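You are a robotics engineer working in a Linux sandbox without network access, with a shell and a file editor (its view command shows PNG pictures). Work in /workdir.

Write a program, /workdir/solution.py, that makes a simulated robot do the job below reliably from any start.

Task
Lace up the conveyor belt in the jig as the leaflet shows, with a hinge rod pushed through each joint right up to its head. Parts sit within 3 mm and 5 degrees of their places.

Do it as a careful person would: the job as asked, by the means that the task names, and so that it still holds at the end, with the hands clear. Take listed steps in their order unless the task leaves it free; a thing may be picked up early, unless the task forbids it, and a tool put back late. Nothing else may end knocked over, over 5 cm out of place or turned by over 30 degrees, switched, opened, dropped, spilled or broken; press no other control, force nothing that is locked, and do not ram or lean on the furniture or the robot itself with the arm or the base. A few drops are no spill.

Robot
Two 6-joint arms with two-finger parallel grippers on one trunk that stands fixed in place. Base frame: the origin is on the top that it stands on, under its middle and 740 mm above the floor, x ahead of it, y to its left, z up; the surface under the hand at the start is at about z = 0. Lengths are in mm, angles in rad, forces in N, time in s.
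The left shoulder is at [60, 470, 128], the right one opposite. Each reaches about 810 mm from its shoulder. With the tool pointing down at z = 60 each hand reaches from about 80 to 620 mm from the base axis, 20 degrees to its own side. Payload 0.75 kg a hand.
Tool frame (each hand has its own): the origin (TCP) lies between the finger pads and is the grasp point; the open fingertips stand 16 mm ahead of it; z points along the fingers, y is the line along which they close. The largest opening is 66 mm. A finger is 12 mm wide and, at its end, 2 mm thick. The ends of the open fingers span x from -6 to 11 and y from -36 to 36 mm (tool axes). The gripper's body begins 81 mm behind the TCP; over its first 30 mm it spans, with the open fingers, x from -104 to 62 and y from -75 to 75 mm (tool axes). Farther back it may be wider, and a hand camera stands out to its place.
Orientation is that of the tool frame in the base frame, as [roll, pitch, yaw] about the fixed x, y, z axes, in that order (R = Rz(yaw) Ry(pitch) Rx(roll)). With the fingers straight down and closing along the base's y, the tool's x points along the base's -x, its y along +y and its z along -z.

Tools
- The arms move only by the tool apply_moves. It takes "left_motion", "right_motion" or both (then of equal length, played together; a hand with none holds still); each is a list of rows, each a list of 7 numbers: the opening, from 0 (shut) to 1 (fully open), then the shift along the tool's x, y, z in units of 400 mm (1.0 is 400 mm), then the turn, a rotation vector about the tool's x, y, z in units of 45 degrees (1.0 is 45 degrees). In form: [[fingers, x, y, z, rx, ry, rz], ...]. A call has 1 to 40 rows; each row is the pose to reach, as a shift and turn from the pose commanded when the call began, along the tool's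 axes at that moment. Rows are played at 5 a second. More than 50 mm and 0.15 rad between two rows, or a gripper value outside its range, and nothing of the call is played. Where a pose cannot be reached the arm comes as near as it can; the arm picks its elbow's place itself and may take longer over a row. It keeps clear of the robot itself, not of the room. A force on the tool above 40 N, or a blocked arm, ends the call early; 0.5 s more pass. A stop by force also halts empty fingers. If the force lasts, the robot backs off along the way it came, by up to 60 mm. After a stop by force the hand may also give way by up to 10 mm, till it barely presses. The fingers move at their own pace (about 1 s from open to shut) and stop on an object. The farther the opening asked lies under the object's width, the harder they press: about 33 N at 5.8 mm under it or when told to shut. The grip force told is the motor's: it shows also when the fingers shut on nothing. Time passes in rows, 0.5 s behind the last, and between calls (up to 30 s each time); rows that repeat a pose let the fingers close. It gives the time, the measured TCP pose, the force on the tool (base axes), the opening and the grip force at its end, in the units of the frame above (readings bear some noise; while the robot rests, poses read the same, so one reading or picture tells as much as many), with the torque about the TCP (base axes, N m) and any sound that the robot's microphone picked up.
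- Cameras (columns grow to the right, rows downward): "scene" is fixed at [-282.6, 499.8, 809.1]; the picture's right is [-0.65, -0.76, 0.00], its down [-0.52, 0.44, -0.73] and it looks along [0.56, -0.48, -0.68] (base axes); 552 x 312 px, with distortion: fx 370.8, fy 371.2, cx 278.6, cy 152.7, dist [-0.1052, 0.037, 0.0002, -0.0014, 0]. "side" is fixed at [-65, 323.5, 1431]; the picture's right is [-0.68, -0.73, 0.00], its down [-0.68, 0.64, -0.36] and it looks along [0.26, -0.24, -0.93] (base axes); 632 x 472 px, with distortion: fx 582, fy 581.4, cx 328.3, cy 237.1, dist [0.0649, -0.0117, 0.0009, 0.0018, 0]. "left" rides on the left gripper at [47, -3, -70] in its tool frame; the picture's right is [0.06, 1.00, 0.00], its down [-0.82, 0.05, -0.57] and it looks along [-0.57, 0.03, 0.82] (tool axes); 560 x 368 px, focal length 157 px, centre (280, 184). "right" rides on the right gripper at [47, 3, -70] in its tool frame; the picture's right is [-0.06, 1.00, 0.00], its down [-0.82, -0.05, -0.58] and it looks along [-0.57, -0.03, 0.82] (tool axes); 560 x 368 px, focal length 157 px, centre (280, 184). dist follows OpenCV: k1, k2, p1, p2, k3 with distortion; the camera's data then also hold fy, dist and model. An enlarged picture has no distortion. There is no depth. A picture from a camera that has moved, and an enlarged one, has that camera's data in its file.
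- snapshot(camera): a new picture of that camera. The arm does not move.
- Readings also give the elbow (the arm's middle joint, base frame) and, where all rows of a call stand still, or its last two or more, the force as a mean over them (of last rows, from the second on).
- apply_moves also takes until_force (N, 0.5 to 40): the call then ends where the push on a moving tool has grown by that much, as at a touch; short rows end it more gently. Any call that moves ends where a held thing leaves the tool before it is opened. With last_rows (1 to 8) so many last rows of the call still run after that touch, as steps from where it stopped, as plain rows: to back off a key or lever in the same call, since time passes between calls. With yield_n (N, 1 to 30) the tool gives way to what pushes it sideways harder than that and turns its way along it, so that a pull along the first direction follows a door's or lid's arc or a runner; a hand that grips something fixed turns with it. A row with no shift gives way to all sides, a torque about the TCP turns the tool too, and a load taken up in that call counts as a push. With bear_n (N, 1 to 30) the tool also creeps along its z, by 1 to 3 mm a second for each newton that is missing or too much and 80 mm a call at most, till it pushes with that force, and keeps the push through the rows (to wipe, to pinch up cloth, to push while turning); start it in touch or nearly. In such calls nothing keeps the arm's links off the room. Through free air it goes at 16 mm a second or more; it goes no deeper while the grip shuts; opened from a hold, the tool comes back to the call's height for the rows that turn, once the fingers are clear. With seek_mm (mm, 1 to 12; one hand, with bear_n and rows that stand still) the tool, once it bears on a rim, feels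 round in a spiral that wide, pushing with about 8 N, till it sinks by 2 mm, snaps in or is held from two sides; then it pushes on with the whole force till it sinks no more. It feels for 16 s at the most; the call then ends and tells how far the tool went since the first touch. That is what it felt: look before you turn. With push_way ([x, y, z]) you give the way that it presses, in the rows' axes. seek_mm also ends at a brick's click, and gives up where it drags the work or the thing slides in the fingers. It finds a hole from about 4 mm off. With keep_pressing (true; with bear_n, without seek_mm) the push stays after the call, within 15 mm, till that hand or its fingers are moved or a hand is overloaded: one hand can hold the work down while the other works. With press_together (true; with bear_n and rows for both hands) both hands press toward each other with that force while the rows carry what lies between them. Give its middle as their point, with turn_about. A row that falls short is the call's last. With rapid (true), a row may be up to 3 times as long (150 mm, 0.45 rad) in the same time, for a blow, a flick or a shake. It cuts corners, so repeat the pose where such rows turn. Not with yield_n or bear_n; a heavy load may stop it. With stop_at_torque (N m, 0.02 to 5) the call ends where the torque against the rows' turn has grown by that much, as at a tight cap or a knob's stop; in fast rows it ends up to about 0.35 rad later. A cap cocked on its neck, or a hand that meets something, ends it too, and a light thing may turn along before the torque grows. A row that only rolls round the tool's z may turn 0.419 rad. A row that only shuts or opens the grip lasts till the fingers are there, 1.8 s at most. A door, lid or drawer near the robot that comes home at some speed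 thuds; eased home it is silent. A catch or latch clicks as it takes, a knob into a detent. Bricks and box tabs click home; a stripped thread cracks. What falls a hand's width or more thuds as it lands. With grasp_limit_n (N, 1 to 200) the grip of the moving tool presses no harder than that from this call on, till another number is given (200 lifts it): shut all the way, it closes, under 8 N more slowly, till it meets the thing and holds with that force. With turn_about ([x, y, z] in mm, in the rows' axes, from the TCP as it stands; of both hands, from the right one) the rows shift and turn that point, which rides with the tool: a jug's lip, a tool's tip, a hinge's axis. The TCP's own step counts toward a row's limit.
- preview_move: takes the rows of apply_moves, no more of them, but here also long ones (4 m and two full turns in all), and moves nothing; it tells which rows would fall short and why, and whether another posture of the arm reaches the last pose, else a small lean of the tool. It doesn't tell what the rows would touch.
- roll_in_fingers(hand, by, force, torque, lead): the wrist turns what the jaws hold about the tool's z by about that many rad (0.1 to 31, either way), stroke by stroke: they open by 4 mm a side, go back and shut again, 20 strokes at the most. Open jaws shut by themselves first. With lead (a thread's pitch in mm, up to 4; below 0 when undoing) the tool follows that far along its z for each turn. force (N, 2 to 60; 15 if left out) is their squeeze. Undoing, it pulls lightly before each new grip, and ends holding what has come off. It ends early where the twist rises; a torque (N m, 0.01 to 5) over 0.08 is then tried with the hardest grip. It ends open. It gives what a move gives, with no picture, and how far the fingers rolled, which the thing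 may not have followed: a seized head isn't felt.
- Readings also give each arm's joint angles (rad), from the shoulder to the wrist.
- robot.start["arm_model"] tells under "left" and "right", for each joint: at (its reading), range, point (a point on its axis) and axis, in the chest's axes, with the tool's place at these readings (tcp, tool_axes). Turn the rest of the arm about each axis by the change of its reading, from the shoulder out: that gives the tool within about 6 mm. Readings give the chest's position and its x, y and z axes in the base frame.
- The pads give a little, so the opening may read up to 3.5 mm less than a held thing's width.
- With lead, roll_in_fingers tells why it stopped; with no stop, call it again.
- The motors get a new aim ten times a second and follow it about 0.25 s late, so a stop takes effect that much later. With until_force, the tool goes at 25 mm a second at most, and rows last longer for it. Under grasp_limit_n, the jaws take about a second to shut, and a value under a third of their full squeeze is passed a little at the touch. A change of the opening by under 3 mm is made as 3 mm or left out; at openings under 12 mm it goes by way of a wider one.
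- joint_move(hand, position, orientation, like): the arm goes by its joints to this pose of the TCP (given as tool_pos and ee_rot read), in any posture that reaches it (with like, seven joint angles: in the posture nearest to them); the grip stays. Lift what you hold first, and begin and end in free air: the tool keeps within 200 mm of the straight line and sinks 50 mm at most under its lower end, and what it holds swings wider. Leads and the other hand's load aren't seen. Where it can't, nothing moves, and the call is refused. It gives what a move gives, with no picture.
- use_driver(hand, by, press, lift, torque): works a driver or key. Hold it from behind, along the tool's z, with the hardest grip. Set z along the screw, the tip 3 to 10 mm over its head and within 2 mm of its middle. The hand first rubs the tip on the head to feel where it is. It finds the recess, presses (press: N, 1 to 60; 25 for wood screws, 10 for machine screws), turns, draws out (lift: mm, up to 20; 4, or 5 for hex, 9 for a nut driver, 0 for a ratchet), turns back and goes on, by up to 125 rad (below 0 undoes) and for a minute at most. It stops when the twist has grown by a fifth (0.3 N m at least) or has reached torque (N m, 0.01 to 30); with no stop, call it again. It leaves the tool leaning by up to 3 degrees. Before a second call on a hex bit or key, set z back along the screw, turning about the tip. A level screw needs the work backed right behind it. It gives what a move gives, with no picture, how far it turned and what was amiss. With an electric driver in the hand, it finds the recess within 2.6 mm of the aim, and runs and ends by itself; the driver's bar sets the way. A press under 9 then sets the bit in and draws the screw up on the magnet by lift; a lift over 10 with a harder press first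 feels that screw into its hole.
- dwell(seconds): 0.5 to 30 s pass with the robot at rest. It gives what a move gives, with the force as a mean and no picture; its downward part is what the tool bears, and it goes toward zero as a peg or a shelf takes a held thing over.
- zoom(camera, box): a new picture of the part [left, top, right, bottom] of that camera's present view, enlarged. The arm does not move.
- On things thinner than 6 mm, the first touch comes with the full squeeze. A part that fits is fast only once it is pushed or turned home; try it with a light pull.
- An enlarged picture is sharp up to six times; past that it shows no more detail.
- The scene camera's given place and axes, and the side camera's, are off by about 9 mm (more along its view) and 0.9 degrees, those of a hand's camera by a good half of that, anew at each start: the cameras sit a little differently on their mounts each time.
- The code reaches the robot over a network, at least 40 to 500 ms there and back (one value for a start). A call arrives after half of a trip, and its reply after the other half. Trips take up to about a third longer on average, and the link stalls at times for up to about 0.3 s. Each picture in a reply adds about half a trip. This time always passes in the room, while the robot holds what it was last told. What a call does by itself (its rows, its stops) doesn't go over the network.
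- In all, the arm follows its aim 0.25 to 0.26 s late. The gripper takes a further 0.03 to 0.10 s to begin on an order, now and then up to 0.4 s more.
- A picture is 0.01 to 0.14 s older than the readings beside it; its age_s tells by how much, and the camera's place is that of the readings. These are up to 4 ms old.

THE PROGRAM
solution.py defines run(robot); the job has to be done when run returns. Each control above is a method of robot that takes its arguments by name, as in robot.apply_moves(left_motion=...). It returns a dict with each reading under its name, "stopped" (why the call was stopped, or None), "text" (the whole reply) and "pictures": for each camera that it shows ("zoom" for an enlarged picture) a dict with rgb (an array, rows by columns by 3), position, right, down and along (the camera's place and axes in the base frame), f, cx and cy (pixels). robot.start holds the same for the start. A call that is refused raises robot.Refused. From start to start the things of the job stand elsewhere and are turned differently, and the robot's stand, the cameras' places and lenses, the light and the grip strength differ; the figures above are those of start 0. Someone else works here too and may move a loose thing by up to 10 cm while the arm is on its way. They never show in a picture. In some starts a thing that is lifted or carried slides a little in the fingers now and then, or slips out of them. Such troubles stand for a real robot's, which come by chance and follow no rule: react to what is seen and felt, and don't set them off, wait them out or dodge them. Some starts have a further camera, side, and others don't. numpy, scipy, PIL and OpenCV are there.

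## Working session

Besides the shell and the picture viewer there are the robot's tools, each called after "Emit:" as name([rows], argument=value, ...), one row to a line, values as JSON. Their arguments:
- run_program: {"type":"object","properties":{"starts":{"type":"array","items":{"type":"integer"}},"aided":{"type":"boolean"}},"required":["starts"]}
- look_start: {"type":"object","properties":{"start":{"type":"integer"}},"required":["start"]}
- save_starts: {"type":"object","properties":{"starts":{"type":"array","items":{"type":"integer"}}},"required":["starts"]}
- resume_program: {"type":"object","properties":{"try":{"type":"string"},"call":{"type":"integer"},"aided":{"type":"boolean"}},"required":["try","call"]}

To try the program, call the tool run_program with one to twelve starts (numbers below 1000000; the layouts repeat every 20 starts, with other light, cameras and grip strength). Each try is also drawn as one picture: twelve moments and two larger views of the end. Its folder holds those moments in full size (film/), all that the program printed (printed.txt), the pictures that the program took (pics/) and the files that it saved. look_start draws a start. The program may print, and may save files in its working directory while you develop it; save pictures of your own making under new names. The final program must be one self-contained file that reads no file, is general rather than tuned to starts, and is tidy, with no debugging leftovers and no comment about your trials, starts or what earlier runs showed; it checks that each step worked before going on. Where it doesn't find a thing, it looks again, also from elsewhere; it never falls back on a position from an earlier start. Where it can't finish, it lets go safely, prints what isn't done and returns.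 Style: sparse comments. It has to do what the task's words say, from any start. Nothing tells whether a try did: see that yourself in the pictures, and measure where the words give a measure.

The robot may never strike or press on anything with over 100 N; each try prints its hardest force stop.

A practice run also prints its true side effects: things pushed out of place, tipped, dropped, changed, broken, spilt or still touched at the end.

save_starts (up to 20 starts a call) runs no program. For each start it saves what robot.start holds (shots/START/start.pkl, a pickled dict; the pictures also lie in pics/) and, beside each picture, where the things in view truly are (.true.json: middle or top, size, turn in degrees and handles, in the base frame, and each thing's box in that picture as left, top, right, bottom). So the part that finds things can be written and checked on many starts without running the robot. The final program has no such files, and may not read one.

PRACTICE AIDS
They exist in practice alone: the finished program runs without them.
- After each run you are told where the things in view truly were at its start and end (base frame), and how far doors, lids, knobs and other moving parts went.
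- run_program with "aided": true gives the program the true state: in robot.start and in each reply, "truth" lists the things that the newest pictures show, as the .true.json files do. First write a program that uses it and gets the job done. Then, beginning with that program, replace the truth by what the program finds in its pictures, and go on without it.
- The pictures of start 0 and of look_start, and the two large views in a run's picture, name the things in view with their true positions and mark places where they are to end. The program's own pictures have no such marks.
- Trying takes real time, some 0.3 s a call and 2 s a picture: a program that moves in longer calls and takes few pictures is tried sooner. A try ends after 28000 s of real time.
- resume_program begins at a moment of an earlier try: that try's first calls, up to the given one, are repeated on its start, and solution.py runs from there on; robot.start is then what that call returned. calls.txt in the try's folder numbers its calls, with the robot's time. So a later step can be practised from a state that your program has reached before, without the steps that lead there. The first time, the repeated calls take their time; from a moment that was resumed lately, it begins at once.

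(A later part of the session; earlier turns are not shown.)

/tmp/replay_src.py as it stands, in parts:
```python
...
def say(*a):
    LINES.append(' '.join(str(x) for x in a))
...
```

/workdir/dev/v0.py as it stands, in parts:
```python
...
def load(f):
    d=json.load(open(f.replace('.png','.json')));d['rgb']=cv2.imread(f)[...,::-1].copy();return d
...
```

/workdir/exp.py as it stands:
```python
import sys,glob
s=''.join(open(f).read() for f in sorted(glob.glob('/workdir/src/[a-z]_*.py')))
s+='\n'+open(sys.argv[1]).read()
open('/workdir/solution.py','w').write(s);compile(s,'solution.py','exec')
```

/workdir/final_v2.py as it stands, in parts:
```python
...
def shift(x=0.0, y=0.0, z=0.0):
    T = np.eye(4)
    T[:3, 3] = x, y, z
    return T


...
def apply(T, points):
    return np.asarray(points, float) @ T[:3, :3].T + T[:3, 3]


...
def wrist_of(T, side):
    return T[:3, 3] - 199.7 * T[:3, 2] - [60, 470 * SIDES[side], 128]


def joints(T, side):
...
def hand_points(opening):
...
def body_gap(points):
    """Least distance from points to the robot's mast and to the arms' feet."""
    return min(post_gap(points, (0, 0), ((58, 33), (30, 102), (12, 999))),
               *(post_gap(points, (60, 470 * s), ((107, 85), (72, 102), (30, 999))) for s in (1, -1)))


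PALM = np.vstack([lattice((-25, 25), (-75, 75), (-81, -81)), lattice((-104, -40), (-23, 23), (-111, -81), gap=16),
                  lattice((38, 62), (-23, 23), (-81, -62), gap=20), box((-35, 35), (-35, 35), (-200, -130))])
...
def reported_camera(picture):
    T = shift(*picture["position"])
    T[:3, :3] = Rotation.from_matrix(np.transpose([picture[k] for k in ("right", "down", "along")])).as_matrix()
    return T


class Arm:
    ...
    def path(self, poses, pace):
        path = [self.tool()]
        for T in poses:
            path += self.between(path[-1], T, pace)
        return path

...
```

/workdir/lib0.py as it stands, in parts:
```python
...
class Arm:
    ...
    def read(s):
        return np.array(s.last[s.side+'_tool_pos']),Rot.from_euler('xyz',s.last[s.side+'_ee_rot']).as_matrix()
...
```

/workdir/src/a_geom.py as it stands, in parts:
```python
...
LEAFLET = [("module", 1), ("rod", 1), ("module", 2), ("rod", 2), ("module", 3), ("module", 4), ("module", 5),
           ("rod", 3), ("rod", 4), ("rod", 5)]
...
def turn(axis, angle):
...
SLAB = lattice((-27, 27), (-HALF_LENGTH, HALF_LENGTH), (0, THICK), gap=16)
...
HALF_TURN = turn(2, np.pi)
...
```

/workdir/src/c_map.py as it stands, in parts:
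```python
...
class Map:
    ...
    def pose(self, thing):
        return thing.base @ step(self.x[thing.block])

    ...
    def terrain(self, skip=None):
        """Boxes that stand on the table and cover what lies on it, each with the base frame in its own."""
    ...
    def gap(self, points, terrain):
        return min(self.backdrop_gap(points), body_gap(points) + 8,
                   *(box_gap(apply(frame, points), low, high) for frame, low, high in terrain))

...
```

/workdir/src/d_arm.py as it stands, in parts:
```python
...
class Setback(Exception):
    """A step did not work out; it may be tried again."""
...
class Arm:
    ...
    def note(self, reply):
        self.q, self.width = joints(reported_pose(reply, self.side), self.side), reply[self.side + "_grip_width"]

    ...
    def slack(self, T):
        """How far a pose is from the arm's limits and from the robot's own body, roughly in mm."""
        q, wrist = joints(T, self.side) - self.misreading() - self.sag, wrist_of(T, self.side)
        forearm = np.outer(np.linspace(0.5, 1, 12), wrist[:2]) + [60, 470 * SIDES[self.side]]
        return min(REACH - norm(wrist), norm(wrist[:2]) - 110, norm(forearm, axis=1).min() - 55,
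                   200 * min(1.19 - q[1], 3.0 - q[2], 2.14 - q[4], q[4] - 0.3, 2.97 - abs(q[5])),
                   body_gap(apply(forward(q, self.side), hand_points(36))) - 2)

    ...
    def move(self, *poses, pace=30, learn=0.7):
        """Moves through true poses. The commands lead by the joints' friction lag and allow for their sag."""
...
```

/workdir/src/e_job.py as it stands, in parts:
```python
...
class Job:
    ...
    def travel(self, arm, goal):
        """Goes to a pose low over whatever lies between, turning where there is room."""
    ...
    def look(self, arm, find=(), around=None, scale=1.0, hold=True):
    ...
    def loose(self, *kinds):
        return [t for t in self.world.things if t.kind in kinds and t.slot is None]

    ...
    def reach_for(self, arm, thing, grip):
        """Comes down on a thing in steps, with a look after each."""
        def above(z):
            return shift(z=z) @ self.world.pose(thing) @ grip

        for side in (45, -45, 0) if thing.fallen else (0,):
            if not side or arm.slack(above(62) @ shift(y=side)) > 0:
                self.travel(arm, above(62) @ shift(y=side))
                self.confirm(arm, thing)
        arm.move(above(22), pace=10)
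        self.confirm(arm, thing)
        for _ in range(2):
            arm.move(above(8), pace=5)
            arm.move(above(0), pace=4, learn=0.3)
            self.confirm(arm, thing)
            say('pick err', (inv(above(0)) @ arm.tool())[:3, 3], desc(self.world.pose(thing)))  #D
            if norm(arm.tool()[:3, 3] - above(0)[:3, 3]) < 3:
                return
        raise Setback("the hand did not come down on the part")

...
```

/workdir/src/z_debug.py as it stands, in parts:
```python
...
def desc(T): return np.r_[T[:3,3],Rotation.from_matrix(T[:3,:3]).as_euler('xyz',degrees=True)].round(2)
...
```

View /workdir/runs/037_start148/film.png

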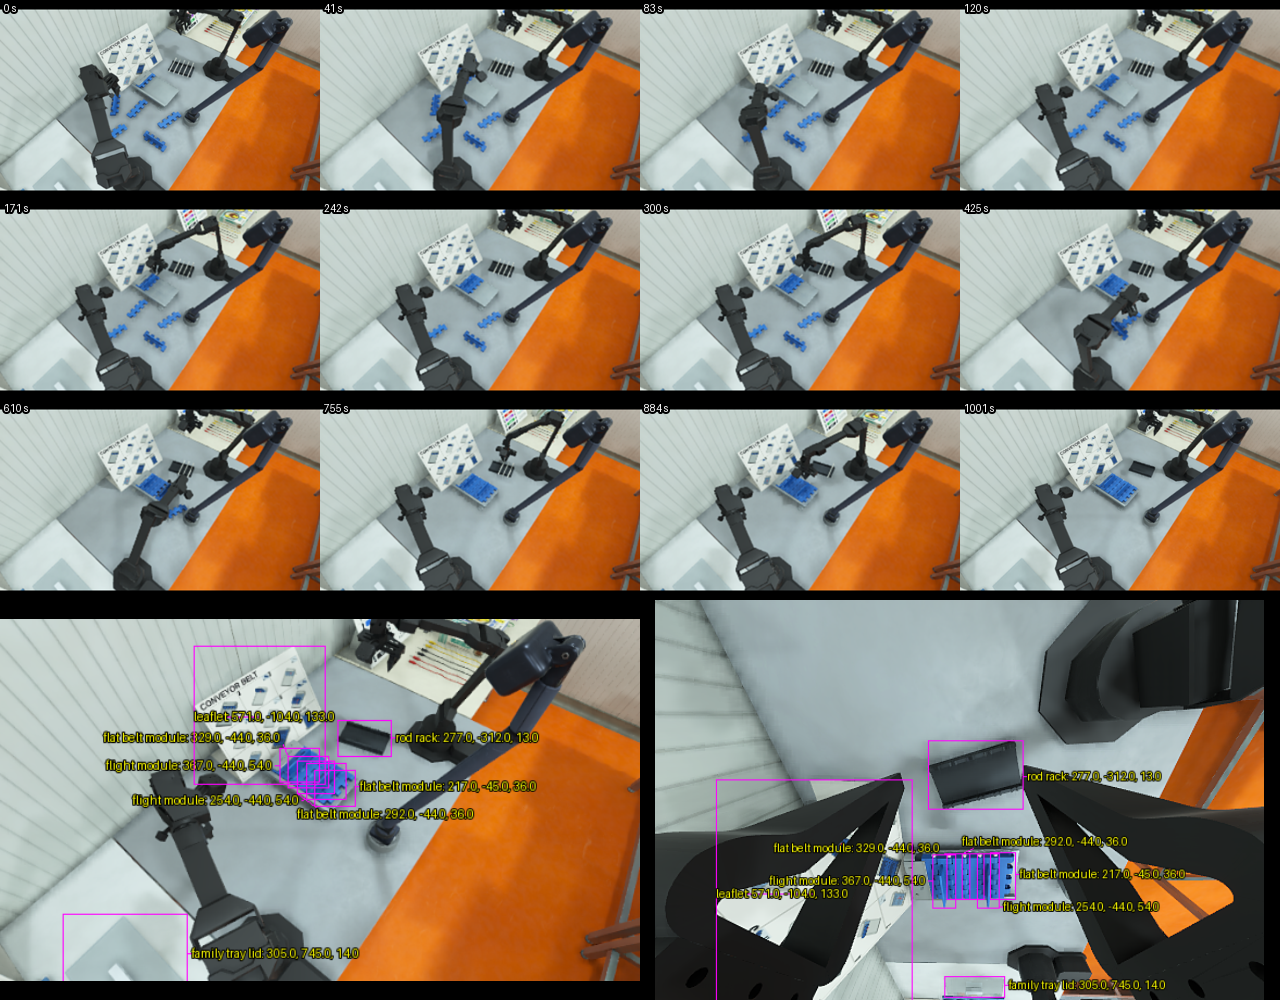

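```bash
cd /workdir; R=runs/037_start148; ls $R/pics/*.png | sed 's/.*\///' | tr '\n' ' ' | cut -c1-2000; echo; awk '$2>370 && $2<680 && $4!="apply_moves"{printf "%s:%s:%s ",$1,int($2),substr($4,1,4)}' $R/calls.txt; cat $R/pics/060_*.json | cut -c1-400
```

```text
000_left.png 000_right.png 000_scene.png 000_side.png 003_zoom.png 004_zoom.png 008_right.png 012_right.png 015_right.png 019_left.png 021_left.png 024_left.png 028_left.png 032_left.png 035_left.png 037_left.png 041_left.png 043_left.png 047_left.png 051_left.png 054_left.png 056_left.png 059_left.png 068_left.png 073_right.png 076_right.png 079_right.png 084_right.png 087_zoom.png 089_zoom.png 094_zoom.png 098_zoom.png 109_zoom.png 119_zoom.png 123_left.png 125_left.png 128_left.png 131_left.png 134_left.png 136_left.png 138_left.png 146_left.png 150_right.png 152_right.png 155_right.png 160_right.png 162_zoom.png 164_zoom.png 169_zoom.png 173_zoom.png 183_zoom.png 192_zoom.png 196_left.png 198_left.png 201_left.png 204_left.png 208_left.png 210_left.png 212_left.png 220_left.png 222_left.png 224_left.png 227_left.png 231_left.png 237_left.png 239_left.png 242_left.png 244_left.png 246_left.png 248_left.png 251_left.png 254_left.png 261_left.png 263_left.png 268_left.png 270_left.png 272_left.png 278_left.png 283_left.png 285_left.png 287_left.png 292_left.png 296_left.png 298_left.png 300_left.png 305_left.png 308_left.png 311_left.png 313_left.png 319_left.png 322_left.png 325_left.png 327_left.png 329_left.png 332_left.png 335_left.png 337_left.png 339_left.png 341_left.png 349_left.png 351_left.png 353_left.png 358_left.png 360_left.png 362_left.png 364_left.png 367_left.png 370_left.png 376_left.png 380_left.png 383_left.png 385_left.png 387_left.png 389_left.png 392_left.png 395_left.png 399_left.png 401_left.png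 403_left.png 410_left.png 414_right.png 416_right.png 419_right.png 424_right.png 426_zoom.png 428_zoom.png 432_zoom.png 436_zoom.png 446_zoom.png 454_zoom.png 456_right.png 458_right.png 461_right.png 465_right.png 467_zoom.png 470_zoom.png 474_zoom.png 478_zoom.png 487_zoom.png 495_zoom.png 498_right.png 500_right.png 503_right.png 507_right.png 509_zoom.png 511_zoom.png 515_zoom.png 519_zoom.png 529_zoom.png 537_zoom.png 541_left.png 549_zoom.png

187:370:snap 190:374:snap 193:379:snap 196:384:join 199:388:snap 201:397:snap 203:403:snap 205:407:snap 207:409:snap 209:412:snap 212:416:snap 215:420:snap 218:426:join 221:430:snap 223:438:snap 227:452:snap 229:455:snap 231:458:snap 234:463:join 237:473:snap 241:493:snap 243:496:snap 245:499:snap 248:504:join 250:508:snap 253:520:snap 255:523:snap 257:526:snap 260:531:join 262:534:snap 265:545:snap 267:548:snap 269:551:snap 272:556:join 275:566:snap 278:574:snap 280:577:snap 282:583:snap 284:585:snap 287:590:snap 290:594:snap 292:599:snap 294:602:snap 296:605:snap 303:619:snap 305:624:snap 307:627:snap 311:642:snap 313:646:snap 315:648:snap 317:651:snap 320:655:snap 323:659:snap 326:665:join 329:669:snap cat: 'runs/037_start148/pics/060_*.json': No such file or directory
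```

```bash
cd /workdir; R=runs/037_start148/pics; python - <<'EOF'
import cv2, numpy as np, json
R='/workdir/runs/037_start148/pics/'
ids=[227,231,237,239,242,246,248,251,254,261,263,268,270,272,278,283,285,287,292,296]
ims=[]
for i in ids:
    im=cv2.imread(f'{R}{i}_left.png'); j=json.load(open(f'{R}{i}_left.json'))
    im=cv2.resize(im,None,fx=.72,fy=.72,interpolation=cv2.INTER_AREA)
    cv2.putText(im,f"{i} {np.round(j['position']).astype(int).tolist()}",(4,258),0,.55,(0,255,255),2); ims.append(im)
cv2.imwrite('/workdir/pics/m148.jpg',np.vstack([np.hstack(ims[k:k+4]) for k in range(0,20,4)]))
EOF
```

```text
(no output)
```

View /workdir/pics/m148.jpg

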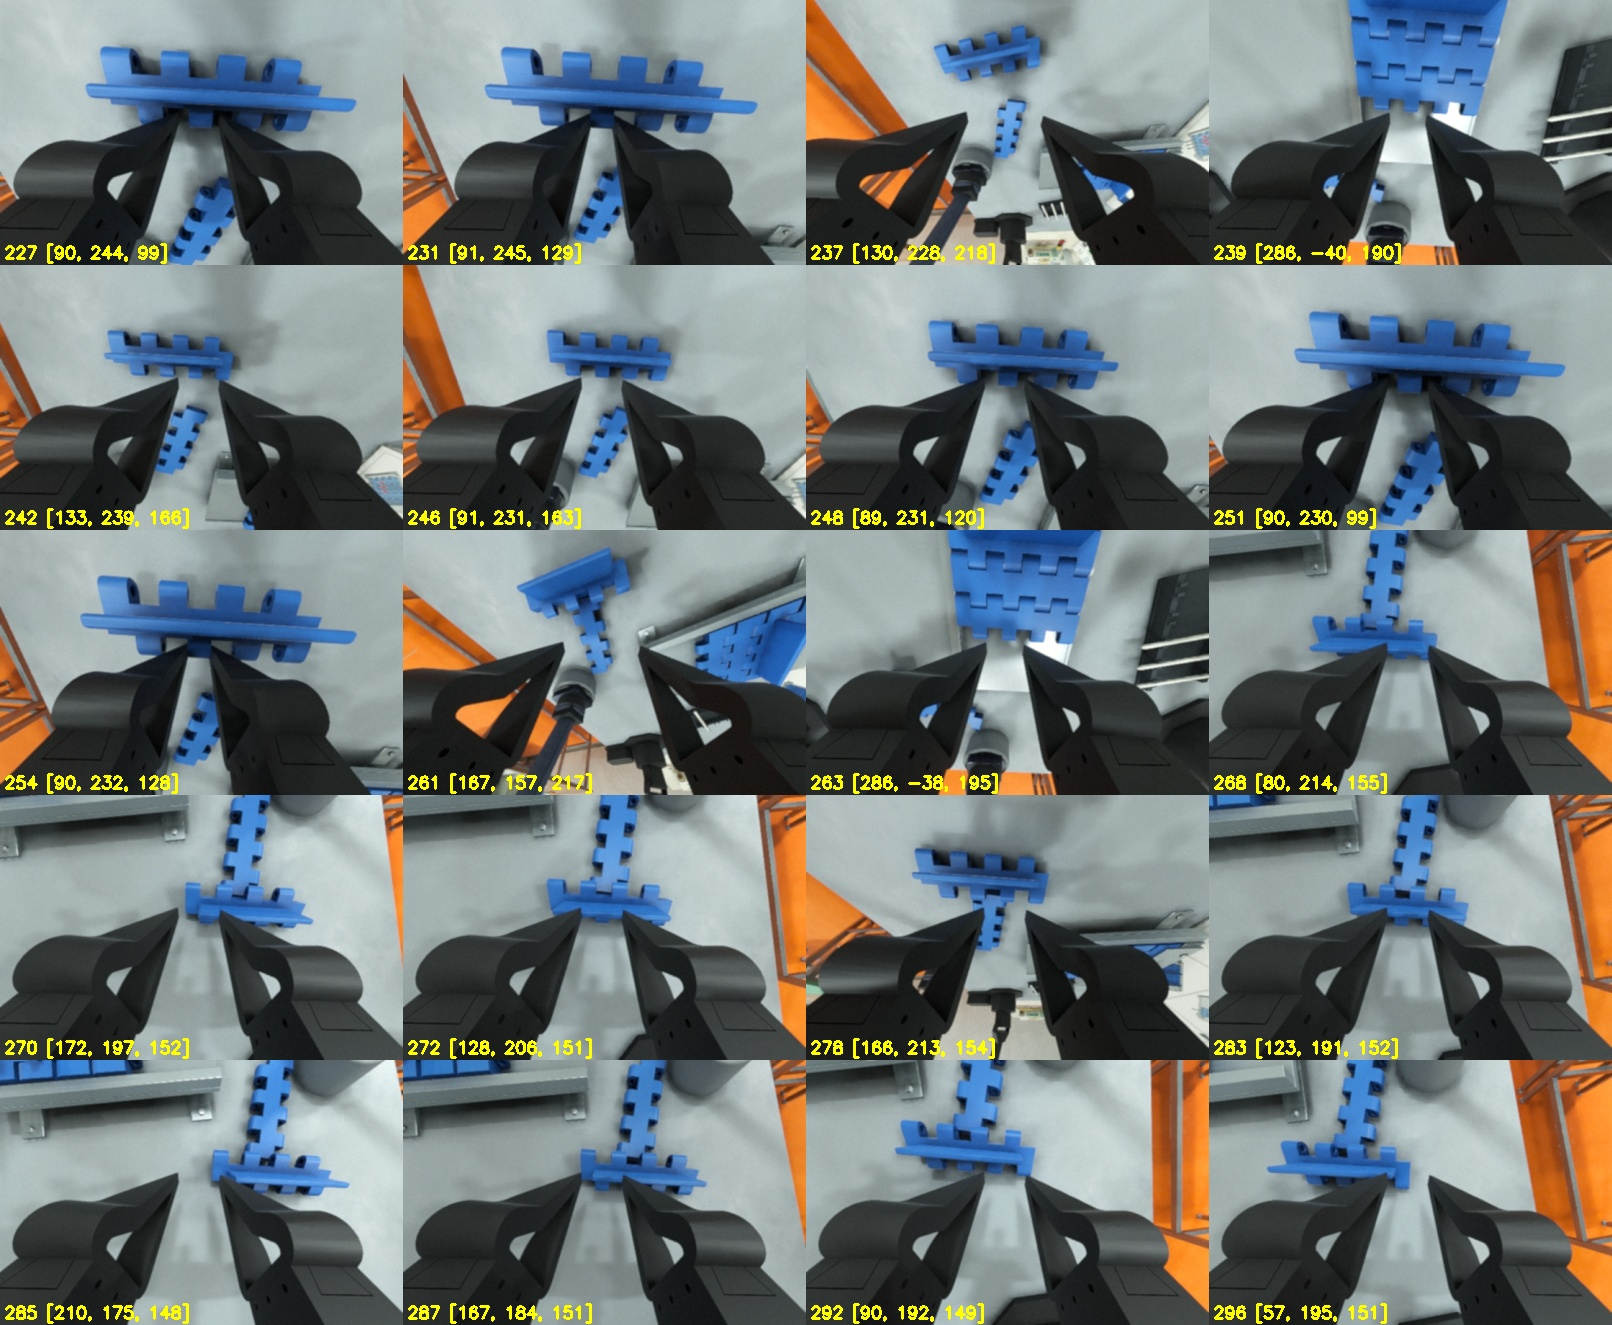

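```bash
cd /workdir; export OPENBLAS_NUM_THREADS=1; cat > /tmp/a.py <<'EOF'
import sys, json; sys.path.insert(0,'/workdir')
from final_v2 import *
np.set_printoptions(suppress=True, precision=2, linewidth=160)
R='/workdir/runs/037_start148/pics/'
nominal = np.eye(4)
nominal[:3, :3] = Rotation.from_euler("xyz", [-35.12, 0, 90 - 3.44], degrees=True).as_matrix()
nominal[:3, 3] = 47.15, -2.8, -70.05
for i in [246,248,251,268,270,272,278,283,285,287,292,296,298,300,305,308,311,313,319,322,325,327,329,332,335,337,339,341]:
    j=json.load(open(f'{R}{i}_left.json')); T=reported_camera(j)@inv(nominal); q=joints(T,'left'); w=wrist_of(T,'left')
    low=shift(z=-40)@T
    print(i,T[:3,3].round(),'z',T[:3,2],'lean',np.degrees(np.arccos(-T[2,2])).round(),'q',q,'wr',norm(w[:2]).round(),'palm',apply(T,PALM)[:,2].min().round(),'body',body_gap(apply(T,hand_points(36))).round(), 'low q2', joints(low,'left')[[1,2,4]])
EOF
python /tmp/a.py; python - <<'EOF'
import pickle,glob
f=glob.glob('/workdir/shots/*/start.pkl')[0]; s=pickle.load(open(f,'rb'))
print([j['range'] for j in s['arm_model']['left']['joints']] if 'joints' in s['arm_model']['left'] else s['arm_model']['left'])
EOF
sed -n '226,236p;241,250p' runs/037_start148/calls.txt | tr '\n' ';'
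```

```text
246 [102. 206.  83.] z [ 0.12  0.29 -0.95] lean 18.0 q [-1.51  0.02  2.09  0.14  1.32  0.02] wr 323.0 palm 126.0 body 82.0 low q2 [0.1  2.15 1.19]
248 [ 98. 206.  40.] z [ 0.11  0.29 -0.95] lean 18.0 q [-1.52  0.1   2.16  0.14  1.18  0.02] wr 322.0 palm 84.0 body 68.0 low q2 [0.2  2.19 1.04]
251 [ 98. 206.  19.] z [ 0.1   0.3  -0.95] lean 18.0 q [-1.52  0.16  2.17  0.13  1.11  0.03] wr 324.0 palm 62.0 body 56.0 low q2 [0.26 2.2  0.98]
268 [ 84. 217.  71.] z [-0.11 -0.52 -0.85] lean 32.0 q [-1.28 -0.47  2.69 -0.57  0.48 -2.07] wr 157.0 palm 84.0 body 18.0 low q2 [-0.31  2.76  0.31]
270 [173. 201.  68.] z [-0.13 -0.5  -0.86] lean 31.0 q [-0.88 -0.23  2.5  -0.74  0.66 -1.6 ] wr 219.0 palm 83.0 body 77.0 low q2 [-0.1   2.56  0.54]
272 [130. 210.  66.] z [-0.12 -0.5  -0.86] lean 31.0 q [-1.04 -0.34  2.61 -0.7   0.58 -1.76] wr 186.0 palm 82.0 body 43.0 low q2 [-0.19  2.67  0.44]
278 [159. 158.  90.] z [ 0.03 -0.13 -0.99] lean 8.0 q [-1.26 -0.07  2.14 -0.01  0.94  0.59] wr 301.0 palm 143.0 body 118.0 low q2 [0.   2.21 0.8 ]
283 [123. 192.  68.] z [-0.14 -0.53 -0.84] lean 33.0 q [-1.08 -0.3   2.59 -0.79  0.55 -1.71] wr 195.0 palm 78.0 body 52.0 low q2 [-0.15  2.64  0.43]
285 [209. 177.  64.] z [-0.16 -0.52 -0.84] lean 33.0 q [-0.81 -0.07  2.37 -0.82  0.71 -1.45] wr 261.0 palm 74.0 body 119.0 low q2 [0.05 2.42 0.61]
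287 [167. 185.  66.] z [-0.15 -0.53 -0.83] lean 33.0 q [-0.92 -0.19  2.49 -0.83  0.64 -1.54] wr 226.0 palm 76.0 body 83.0 low q2 [-0.06  2.54  0.53]
292 [ 95. 203.  65.] z [-0.08 -0.44 -0.9 ] lean 26.0 q [-1.29 -0.35  2.59 -0.42  0.52 -2.23] wr 187.0 palm 90.0 body 38.0 low q2 [-0.21  2.66  0.34]
296 [ 59. 195.  66.] z [-0.13 -0.53 -0.84] lean 33.0 q [-1.42 -0.39  2.66 -0.6   0.38 -2.14] wr 170.0 palm 76.0 body 27.0 low q2 [-0.23  2.73  0.23]
298 [143. 177.  64.] z [-0.16 -0.51 -0.84] lean 32.0 q [-1.03 -0.2   2.5  -0.81  0.58 -1.62] wr 222.0 palm 76.0 body 77.0 low q2 [-0.06  2.55  0.47]
300 [ 99. 186.  66.] z [-0.16 -0.53 -0.84] lean 33.0 q [-1.19 -0.3   2.6  -0.79  0.5  -1.78] wr 192.0 palm 76.0 body 47.0 low q2 [-0.15  2.66  0.38]
305 [134. 182.  63.] z [-0.11 -0.4  -0.91] lean 25.0 q [-1.13 -0.21  2.46 -0.5   0.61 -2.  ] wr 229.0 palm 93.0 body 76.0 low q2 [-0.09  2.52  0.46]
308 [ 99. 168.  65.] z [-0.13 -0.53 -0.84] lean 33.0 q [-1.25 -0.25  2.55 -0.75  0.44 -1.88] wr 207.0 palm 76.0 body 60.0 low q2 [-0.11  2.61  0.33]
311 [183. 153.  64.] z [-0.16 -0.51 -0.84] lean 33.0 q [-0.95 -0.07  2.36 -0.8   0.64 -1.59] wr 264.0 palm 76.0 body 119.0 low q2 [0.05 2.41 0.54]
313 [141. 160.  68.] z [-0.14 -0.53 -0.84] lean 33.0 q [-1.08 -0.17  2.47 -0.8   0.55 -1.69] wr 232.0 palm 78.0 body 88.0 low q2 [-0.04  2.52  0.44]
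319 [212.  96.  88.] z [ 0.11  0.12 -0.99] lean 9.0 q [-1.25  0.29  1.67  0.15  1.27  0.53] wr 419.0 palm 152.0 body 133.0 low q2 [0.34 1.73 1.15]
322 [218.  77.  97.] z [ 0.12  0.12 -0.99] lean 10.0 q [-1.26  0.33  1.57  0.16  1.32  0.51] wr 438.0 palm 159.0 body 131.0 low q2 [0.38 1.64 1.21]
325 [127.  95.  98.] z [ 0.12  0.09 -0.99] lean 9.0 q [-1.46  0.2   1.76  0.14  1.26  0.31] wr 395.0 palm 161.0 body 55.0 low q2 [0.26 1.83 1.14]
327 [174.  89.  94.] z [ 0.12  0.1  -0.99] lean 9.0 q [-1.35  0.25  1.71  0.15  1.26  0.42] wr 410.0 palm 158.0 body 102.0 low q2 [0.31 1.77 1.14]
329 [171.  88.  57.] z [ 0.12  0.08 -0.99] lean 8.0 q [-1.35  0.3   1.77  0.15  1.14  0.41] wr 409.0 palm 120.0 body 87.0 low q2 [0.37 1.82 1.02]
332 [171.  86.  32.] z [ 0.11  0.09 -0.99] lean 8.0 q [-1.35  0.35  1.79  0.15  1.08  0.41] wr 412.0 palm 96.0 body 83.0 low q2 [0.42 1.82 0.97]
335 [172.  88.  57.] z [ 0.11  0.11 -0.99] lean 9.0 q [-1.35  0.31  1.75  0.14  1.16  0.43] wr 413.0 palm 121.0 body 87.0 low q2 [0.38 1.8  1.05]
337 [197. -87.  78.] z [ 0.51 -0.01 -0.86] lean 31.0 q [-1.51  0.82  0.88  0.54  1.42  1.61] wr 557.0 palm 94.0 body 52.0 low q2 [0.85 0.95 1.33]
339 [201. -79.  57.] z [ 0.5   0.01 -0.86] lean 30.0 q [-1.5   0.82  0.96  0.54  1.37  1.59] wr 553.0 palm 74.0 body 46.0 low q2 [0.86 1.01 1.29]
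341 [203. -76.  51.] z [ 0.5   0.02 -0.87] lean 30.0 q [-1.49  0.82  0.98  0.54  1.36  1.59] wr 552.0 palm 68.0 body 46.0 low q2 [0.86 1.03 1.27]
{'at': [-0.05079, -0.32428, 0.0, 1.79053, -0.0007, 1.69245, -0.05044], 'range': [[-3.05433, 3.05433], [-1.81514, 1.22173], [0.0, 0.0], [0.03491, 3.10669], [-3.05433, 3.05433], [-1.8326, 2.19911], [-3.05433, 3.05433]], 'point': [[60.0, 470.0, -48.0], [60.0, 470.0, 0.0], [60.0, 470.0, 0.0], [20.9, 468.0, 303.4], [219.6, 478.1, 324.2], [318.9, 483.2, 334.7], [317.1, 483.1, 230.0]], 'axis': [[0.0, 0.0, -1.0], [-0.0508, 0.9987, 0.0], [0.0, 0.0, 0.0], [-0.0508, 0.9987, 0.0], [-0.9933, -0.0505, -0.1044], [-0.0509, 0.9987, 0.0006], [0.0172, 0.0002, 0.9999]], 'slides': [False, False, False, False, False, False, False], 'tcp': [315.5, 483.1, 135.0], 'tool_axes': [[-0.9999, -0.0012, 0.0164], [-0.0012, 1.0, -0.0002], [-0.0164, -0.0002, -0.9999]]}
226 452.3 s apply_moves;227 452.6 s snapshot;228 455.4 s apply_moves;229 455.7 s snapshot;230 458.1 s apply_moves;231 458.4 s snapshot;232 460.8 s apply_moves;233 462.8 s apply_moves;234 463.8 s joint_move;235 469.9 s apply_moves;236 473.4 s apply_moves;241 493.5 s snapshot;242 496.3 s apply_moves;243 496.6 s snapshot;244 499.1 s apply_moves;245 499.4 s snapshot;246 501.8 s apply_moves;247 503.8 s apply_moves;248 504.8 s joint_move;249 507.6 s apply_moves;250 508.0 s snapshot;
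```

```bash
cd /workdir; cat > e12.py <<'EOF'
# lays the first flight tilted on a flat module, and has it taken by its low side
del LEAFLET[1:]
Job.finish = lambda self: None
_pick, _grips, DONE = Job.pick_module, Job.grips, set()
def pick_module(self, k, kind):
    arm = _pick(self, k, kind)
    if k not in DONE:
        DONE.add(k); self.look(arm); w = self.world; options = []
        for f in self.loose('flat'):
            for flip in (np.eye(4), HALF_TURN):
                for y in (19, -19):
                    M = w.pose(f) @ flip @ shift(-33, y, 19)
                    T = M @ inv(arm.hold); L = M @ shift(0, 0, -10) @ turn(1, -0.43) @ inv(arm.hold)
                    options.append((min(arm.slack(T), arm.slack(L), w.gap(apply(L, hand_points(36)), w.terrain()) + 5, w.gap(apply(M @ shift(z=-19), SLAB), w.terrain(f)) + 5), T))
        m, T = max(options, key=lambda o: o[0]); say('DROP', round(m), desc(T @ arm.hold).round())
        self.travel(arm, shift(z=40) @ T); self.look(arm, hold=False); arm.move(shift(z=10) @ T, pace=8); arm.move(T, pace=4)
        arm.note(self.robot.apply_moves(**{arm.side + '_motion': [[0.5, 0, 0, 0, 0, 0, 0]] * 2}))
        arm.width, arm.opening = 0.0, 33
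        raise Setback('the part slipped out of the hand')
    return arm
def grips(self, module, arms, costs):
    for c, m, arm, flip, style in _grips(self, module, arms, costs):
        T = self.world.pose(m) @ flip
        yield c + (-100 * (m.fallen and T[2, 0] > 0.1) + 10 * (style[1] != 15) * m.fallen), m, arm, flip, style
Job.pick_module, Job.grips = pick_module, grips
EOF
python exp.py e12.py
```

```text
(no output)
```

Emit:
run_program(starts=[148,141,146])

```text
start 148: the program ran to its end; ended at 298 s after 163 calls; force stops 13, the hardest at 57 N; side effects: none; picture: runs/038_start148/film.png
truly, at the start (base frame, mm): flight module middle [91.0, 248.0, 26.0], turned 4.0 degrees; hinge rod middle [213.0, -327.0, 25.0], turned 15.0 degrees; flat belt module middle [103.0, 88.0, 8.0], turned -104.0 degrees; hinge rod middle [248.0, -318.0, 25.0], turned -165.0 degrees; flat belt module middle [315.0, 148.0, 8.0], turned 91.0 degrees; hinge rod middle [282.0, -309.0, 25.0], turned -165.0 degrees; flight module middle [449.0, 216.0, 26.0], turned 130.0 degrees; hinge rod middle [316.0, -300.0, 25.0], turned -165.0 degrees; flat belt module middle [310.0, 356.0, 8.0], turned -103.0 degrees; hinge rod middle [350.0, -291.0, 25.0], turned -165.0 degrees; rod rack middle [282.0, -310.0, 13.0], turned -75.0 degrees; leaflet middle [571.0, -104.0, 133.0], turned -95.0 degrees
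truly, at the end (base frame, mm): flight module middle [358.0, 366.0, 33.0], turned 78.0 degrees; hinge rod middle [213.0, -327.0, 25.0], turned 15.0 degrees; flat belt module middle [103.0, 88.0, 8.0], turned -104.0 degrees; hinge rod middle [248.0, -318.0, 25.0], turned -165.0 degrees; flat belt module middle [315.0, 148.0, 8.0], turned 91.0 degrees; hinge rod middle [282.0, -309.0, 25.0], turned -165.0 degrees; flight module middle [449.0, 216.0, 26.0], turned 130.0 degrees; hinge rod middle [316.0, -300.0, 25.0], turned -165.0 degrees; flat belt module middle [306.0, 357.0, 8.0], turned -102.0 degrees; hinge rod middle [350.0, -291.0, 25.0], turned -165.0 degrees; rod rack middle [282.0, -310.0, 13.0], turned -75.0 degrees; family tray lid middle [305.0, 745.0, 14.0], turned 0.0 degrees; leaflet middle [571.0, -104.0, 133.0], turned -95.0 degrees
Setback: the part slipped out of the hand
Setback: the left arm was stopped
Setback: the left arm was stopped
Setback: the left arm was stopped
Setback: the left arm was stopped
Setback: the left arm was stopped
Setback: the left arm was stopped
Setback: the left arm was stopped
Setback: the left arm was stopped
Setback: the left arm was stopped
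Setback: the left arm was stopped
Setback: the left arm was stopped
Setback: the left arm was stopped
Setback: the left arm was stopped
Not done: module 1, the last check

start 141: the program ran to its end; ended at 163 s after 86 calls; force stops 2, the hardest at 54 N; side effects: none; picture: runs/038_start141/film.png
truly, at the start (base frame, mm): flight module middle [295.0, 432.0, 26.0], turned -147.0 degrees; hinge rod middle [256.0, -262.0, 25.0], turned -11.0 degrees; flat belt module middle [175.0, 269.0, 8.0], turned 101.0 degrees; hinge rod middle [292.0, -269.0, 25.0], turned 169.0 degrees; flat belt module middle [267.0, 202.0, 8.0], turned -97.0 degrees; hinge rod middle [326.0, -275.0, 25.0], turned 169.0 degrees; flight module middle [450.0, 296.0, 26.0], turned 87.0 degrees; hinge rod middle [361.0, -282.0, 25.0], turned 169.0 degrees; flat belt module middle [357.0, 231.0, 8.0], turned -90.0 degrees; hinge rod middle [395.0, -288.0, 25.0], turned 169.0 degrees; rod rack middle [326.0, -276.0, 13.0], turned -101.0 degrees; probe chart middle [584.0, -855.0, 133.0], turned -90.0 degrees; leaflet middle [568.0, -78.0, 133.0], turned -92.0 degrees
truly, at the end (base frame, mm): flight module middle [149.0, 228.0, 26.0], turned 101.0 degrees; hinge rod middle [256.0, -262.0, 25.0], turned -11.0 degrees; flat belt module middle [199.0, 266.0, 8.0], turned 102.0 degrees; hinge rod middle [292.0, -269.0, 25.0], turned 169.0 degrees; flat belt module middle [278.0, 299.0, 8.0], turned -97.0 degrees; hinge rod middle [326.0, -275.0, 25.0], turned 169.0 degrees; flight module middle [367.0, 5.0, 54.0], turned 90.0 degrees; hinge rod middle [361.0, -282.0, 25.0], turned 169.0 degrees; flat belt module middle [357.0, 231.0, 8.0], turned -90.0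 degrees; hinge rod middle [395.0, -288.0, 25.0], turned 169.0 degrees; rod rack middle [326.0, -276.0, 13.0], turned -101.0 degrees
Setback: the part slipped out of the hand
Setback: the left arm was stopped
Setback: the left arm was stopped
Setback: the part is no longer where it was
The belt is laced.

start 146: the program ran to its end; ended at 172 s after 89 calls; force stops 2, the hardest at 53 N; side effects: none; picture: runs/038_start146/film.png
truly, at the start (base frame, mm): flight module middle [432.0, 466.0, 26.0], turned 121.0 degrees; hinge rod middle [281.0, -268.0, 25.0], turned 20.0 degrees; flat belt module middle [240.0, 263.0, 8.0], turned -89.0 degrees; hinge rod middle [315.0, -255.0, 25.0], turned -160.0 degrees; flat belt module middle [93.0, 167.0, 8.0], turned -95.0 degrees; hinge rod middle [348.0, -243.0, 25.0], turned -160.0 degrees; flight module middle [351.0, 224.0, 26.0], turned 107.0 degrees; hinge rod middle [381.0, -231.0, 25.0], turned -160.0 degrees; flat belt module middle [360.0, -76.0, 8.0], turned 173.0 degrees; hinge rod middle [414.0, -219.0, 25.0], turned -160.0 degrees; rod rack middle [347.0, -244.0, 13.0], turned -70.0 degrees; probe chart middle [634.0, -805.0, 133.0], turned -90.0 degrees
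truly, at the end (base frame, mm): flight module middle [50.0, 135.0, 32.0], turned 85.0 degrees; hinge rod middle [281.0, -268.0, 25.0], turned 20.0 degrees; flat belt module middle [240.0, 263.0, 8.0], turned -89.0 degrees; hinge rod middle [315.0, -255.0, 25.0], turned -160.0 degrees; flat belt module middle [105.0, 160.0, 8.0], turned -95.0 degrees; hinge rod middle [348.0, -243.0, 25.0], turned -160.0 degrees; flight module middle [417.0, 55.0, 54.0], turned -90.0 degrees; hinge rod middle [381.0, -231.0, 25.0], turned -160.0 degrees; flat belt module middle [360.0, -76.0, 8.0], turned 173.0 degrees; hinge rod middle [414.0, -219.0, 25.0], turned -160.0 degrees; rod rack middle [347.0, -244.0, 13.0], turned -70.0 degrees
Setback: the part slipped out of the hand
Setback: the left arm was stopped
Setback: the left arm was stopped
Setback: the part is no longer where it was
The belt is laced.
```

```bash
cd /workdir; python - <<'EOF'
p='src/e_job.py'; s=open(p).read()
old='''        """Comes down on a thing in steps, with a look after each."""
        def above(z):
            return shift(z=z) @ self.world.pose(thing) @ grip
'''
new='''        """Comes down on a thing in steps, with a look after each; aslant if a fin leans over the grip."""
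        def above(z):
            T = self.world.pose(thing)
            up = T[2, :3] * [thing.kind != "flight" or T[2, 0] * grip[0, 3] > 0, 1, 1]
            return T @ shift(*z * up / norm(up)) @ grip
'''
assert old in s; open(p,'w').write(s.replace(old,new))
EOF
grep -E "^(DROP|found|grip)" runs/038_start14[16]/log.txt | cut -c1-130; python exp.py e12.py
```

```text
runs/038_start141/log.txt:grip left [297. 434.   0.  -0.   0. 123.] [9.5, 15] cost 0
runs/038_start141/log.txt:DROP 28 [145. 245.  19.  -0.   0.  10.]
runs/038_start141/log.txt:found flight[ 139.  243.    8.    0.   25. -169.]
runs/038_start141/log.txt:grip left [139. 243.   8.  -0. -25.  11.] [9.5, 15] cost -86
runs/038_start141/log.txt:grip left [139. 242.   8.   0. -24.  11.] [9.5, 15] cost -81
runs/038_start141/log.txt:grip left [140. 242.   8.   0. -24.  11.] [-28.5, 8] cost -75
runs/038_start141/log.txt:grip left [450. 295.   0.   0.   0.  -3.] [47.5, 15] cost 20
runs/038_start146/log.txt:grip left [438. 464.  -0.  -0.   0.  31.] [9.5, 15] cost 0
runs/038_start146/log.txt:DROP 29 [ 64. 147.  19.   0.  -0.  -5.]
runs/038_start146/log.txt:found flight[ 61. 146.   8.  -1.  25. 174.]
runs/038_start146/log.txt:grip left [ 61. 146.   8.   1. -25.  -6.] [9.5, 8] cost -85
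runs/038_start146/log.txt:grip left [ 60. 145.   8.   0. -25.  -5.] [9.5, 8] cost -76
runs/038_start146/log.txt:grip left [ 61. 144.   8.   1. -25.  -5.] [47.5, 15] cost -75
runs/038_start146/log.txt:grip left [ 357.  219.    0.    0.   -0. -163.] [-28.5, 15] cost 16
```

Emit:
run_program(starts=[148,141,146])

```text
start 148: the program ran to its end; ended at 182 s after 91 calls; force stops 0; side effects: none; picture: runs/039_start148/film.png
truly, at the start (base frame, mm): flight module middle [91.0, 248.0, 26.0], turned 4.0 degrees; hinge rod middle [213.0, -327.0, 25.0], turned 15.0 degrees; flat belt module middle [103.0, 88.0, 8.0], turned -104.0 degrees; hinge rod middle [248.0, -318.0, 25.0], turned -165.0 degrees; flat belt module middle [315.0, 148.0, 8.0], turned 91.0 degrees; hinge rod middle [282.0, -309.0, 25.0], turned -165.0 degrees; flight module middle [449.0, 216.0, 26.0], turned 130.0 degrees; hinge rod middle [316.0, -300.0, 25.0], turned -165.0 degrees; flat belt module middle [310.0, 356.0, 8.0], turned -103.0 degrees; hinge rod middle [350.0, -291.0, 25.0], turned -165.0 degrees; rod rack middle [282.0, -310.0, 13.0], turned -75.0 degrees; leaflet middle [571.0, -104.0, 133.0], turned -95.0 degrees
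truly, at the end (base frame, mm): flight module middle [331.0, 297.0, 24.0], turned 41.0 degrees; hinge rod middle [213.0, -327.0, 25.0], turned 15.0 degrees; flat belt module middle [103.0, 88.0, 8.0], turned -104.0 degrees; hinge rod middle [248.0, -318.0, 25.0], turned -165.0 degrees; flat belt module middle [315.0, 148.0, 8.0], turned 90.0 degrees; hinge rod middle [282.0, -309.0, 25.0], turned -165.0 degrees; flight module middle [367.0, -44.0, 54.0], turned 90.0 degrees; hinge rod middle [316.0, -300.0, 25.0], turned -165.0 degrees; flat belt module middle [309.0, 357.0, 8.0], turned -102.0 degrees; hinge rod middle [350.0, -291.0, 25.0], turned -165.0 degrees; rod rack middle [282.0, -310.0, 13.0], turned -75.0 degrees; family tray lid middle [305.0, 745.0, 14.0], turned 0.0 degrees; leaflet middle [571.0, -104.0, 133.0], turned -95.0 degrees
Setback: the part slipped out of the hand
Setback: the part slipped out of the hand
The belt is laced.

start 141: the program ran to its end; ended at 108 s after 63 calls; force stops 0; side effects: none; picture: runs/039_start141/film.png
truly, at the start (base frame, mm): flight module middle [295.0, 432.0, 26.0], turned -147.0 degrees; hinge rod middle [256.0, -262.0, 25.0], turned -11.0 degrees; flat belt module middle [175.0, 269.0, 8.0], turned 101.0 degrees; hinge rod middle [292.0, -269.0, 25.0], turned 169.0 degrees; flat belt module middle [267.0, 202.0, 8.0], turned -97.0 degrees; hinge rod middle [326.0, -275.0, 25.0], turned 169.0 degrees; flight module middle [450.0, 296.0, 26.0], turned 87.0 degrees; hinge rod middle [361.0, -282.0, 25.0], turned 169.0 degrees; flat belt module middle [357.0, 231.0, 8.0], turned -90.0 degrees; hinge rod middle [395.0, -288.0, 25.0], turned 169.0 degrees; rod rack middle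 [326.0, -276.0, 13.0], turned -101.0 degrees; probe chart middle [584.0, -855.0, 133.0], turned -90.0 degrees; leaflet middle [568.0, -78.0, 133.0], turned -92.0 degrees
truly, at the end (base frame, mm): flight module middle [367.0, 5.0, 54.0], turned 90.0 degrees; hinge rod middle [256.0, -262.0, 25.0], turned -11.0 degrees; flat belt module middle [176.0, 269.0, 8.0], turned 101.0 degrees; hinge rod middle [292.0, -269.0, 25.0], turned 169.0 degrees; flat belt module middle [267.0, 202.0, 8.0], turned -97.0 degrees; hinge rod middle [326.0, -275.0, 25.0], turned 169.0 degrees; flight module middle [450.0, 296.0, 26.0], turned 87.0 degrees; hinge rod middle [361.0, -282.0, 25.0], turned 169.0 degrees; flat belt module middle [357.0, 231.0, 8.0], turned -90.0 degrees; hinge rod middle [395.0, -288.0, 25.0], turned 169.0 degrees; rod rack middle [326.0, -276.0, 13.0], turned -101.0 degrees
Setback: the part slipped out of the hand
The belt is laced.

start 146: the program ran to its end; ended at 128 s after 68 calls; force stops 0; side effects: none; picture: runs/039_start146/film.png
truly, at the start (base frame, mm): flight module middle [432.0, 466.0, 26.0], turned 121.0 degrees; hinge rod middle [281.0, -268.0, 25.0], turned 20.0 degrees; flat belt module middle [240.0, 263.0, 8.0], turned -89.0 degrees; hinge rod middle [315.0, -255.0, 25.0], turned -160.0 degrees; flat belt module middle [93.0, 167.0, 8.0], turned -95.0 degrees; hinge rod middle [348.0, -243.0, 25.0], turned -160.0 degrees; flight module middle [351.0, 224.0, 26.0], turned 107.0 degrees; hinge rod middle [381.0, -231.0, 25.0], turned -160.0 degrees; flat belt module middle [360.0, -76.0, 8.0], turned 173.0 degrees; hinge rod middle [414.0, -219.0, 25.0], turned -160.0 degrees; rod rack middle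 [347.0, -244.0, 13.0], turned -70.0 degrees; probe chart middle [634.0, -805.0, 133.0], turned -90.0 degrees
truly, at the end (base frame, mm): flight module middle [417.0, 55.0, 54.0], turned 90.0 degrees; hinge rod middle [281.0, -268.0, 25.0], turned 20.0 degrees; flat belt module middle [240.0, 263.0, 8.0], turned -89.0 degrees; hinge rod middle [315.0, -255.0, 25.0], turned -160.0 degrees; flat belt module middle [94.0, 167.0, 8.0], turned -95.0 degrees; hinge rod middle [348.0, -243.0, 25.0], turned -160.0 degrees; flight module middle [351.0, 224.0, 26.0], turned 107.0 degrees; hinge rod middle [381.0, -231.0, 25.0], turned -160.0 degrees; flat belt module middle [360.0, -76.0, 8.0], turned 173.0 degrees; hinge rod middle [414.0, -219.0, 25.0], turned -160.0 degrees; rod rack middle [347.0, -244.0, 13.0], turned -70.0 degrees
Setback: the part slipped out of the hand
The belt is laced.
```

```bash
cd /workdir; diff e9.py e10.py; sed -e "s/^    return {.*/    return {('blue', n): rnd.randint(5, 26) for n in (1, 3, 4, 6, 8, 9, 11)}/" -e "s/^SEED = .*/SEED = 5/" e10.py > e13.py; diff e10.py e13.py; python exp.py e13.py
```

```text
7c7
<     return {('white', rnd.randint(1, 2)): rnd.randint(4, 22), ('white', rnd.randint(4, 5)): rnd.randint(4, 40)}
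---
>     return {('blue', rnd.randint(1, 2)): rnd.randint(5, 16), ('blue', rnd.randint(3, 4)): rnd.randint(6, 20), ('blue', rnd.randint(5, 7)): rnd.randint(6, 20)}
7,8c7,8
<     return {('blue', rnd.randint(1, 2)): rnd.randint(5, 16), ('blue', rnd.randint(3, 4)): rnd.randint(6, 20), ('blue', rnd.randint(5, 7)): rnd.randint(6, 20)}
< SEED = 0
---
>     return {('blue', n): rnd.randint(5, 26) for n in (1, 3, 4, 6, 8, 9, 11)}
> SEED = 5
```

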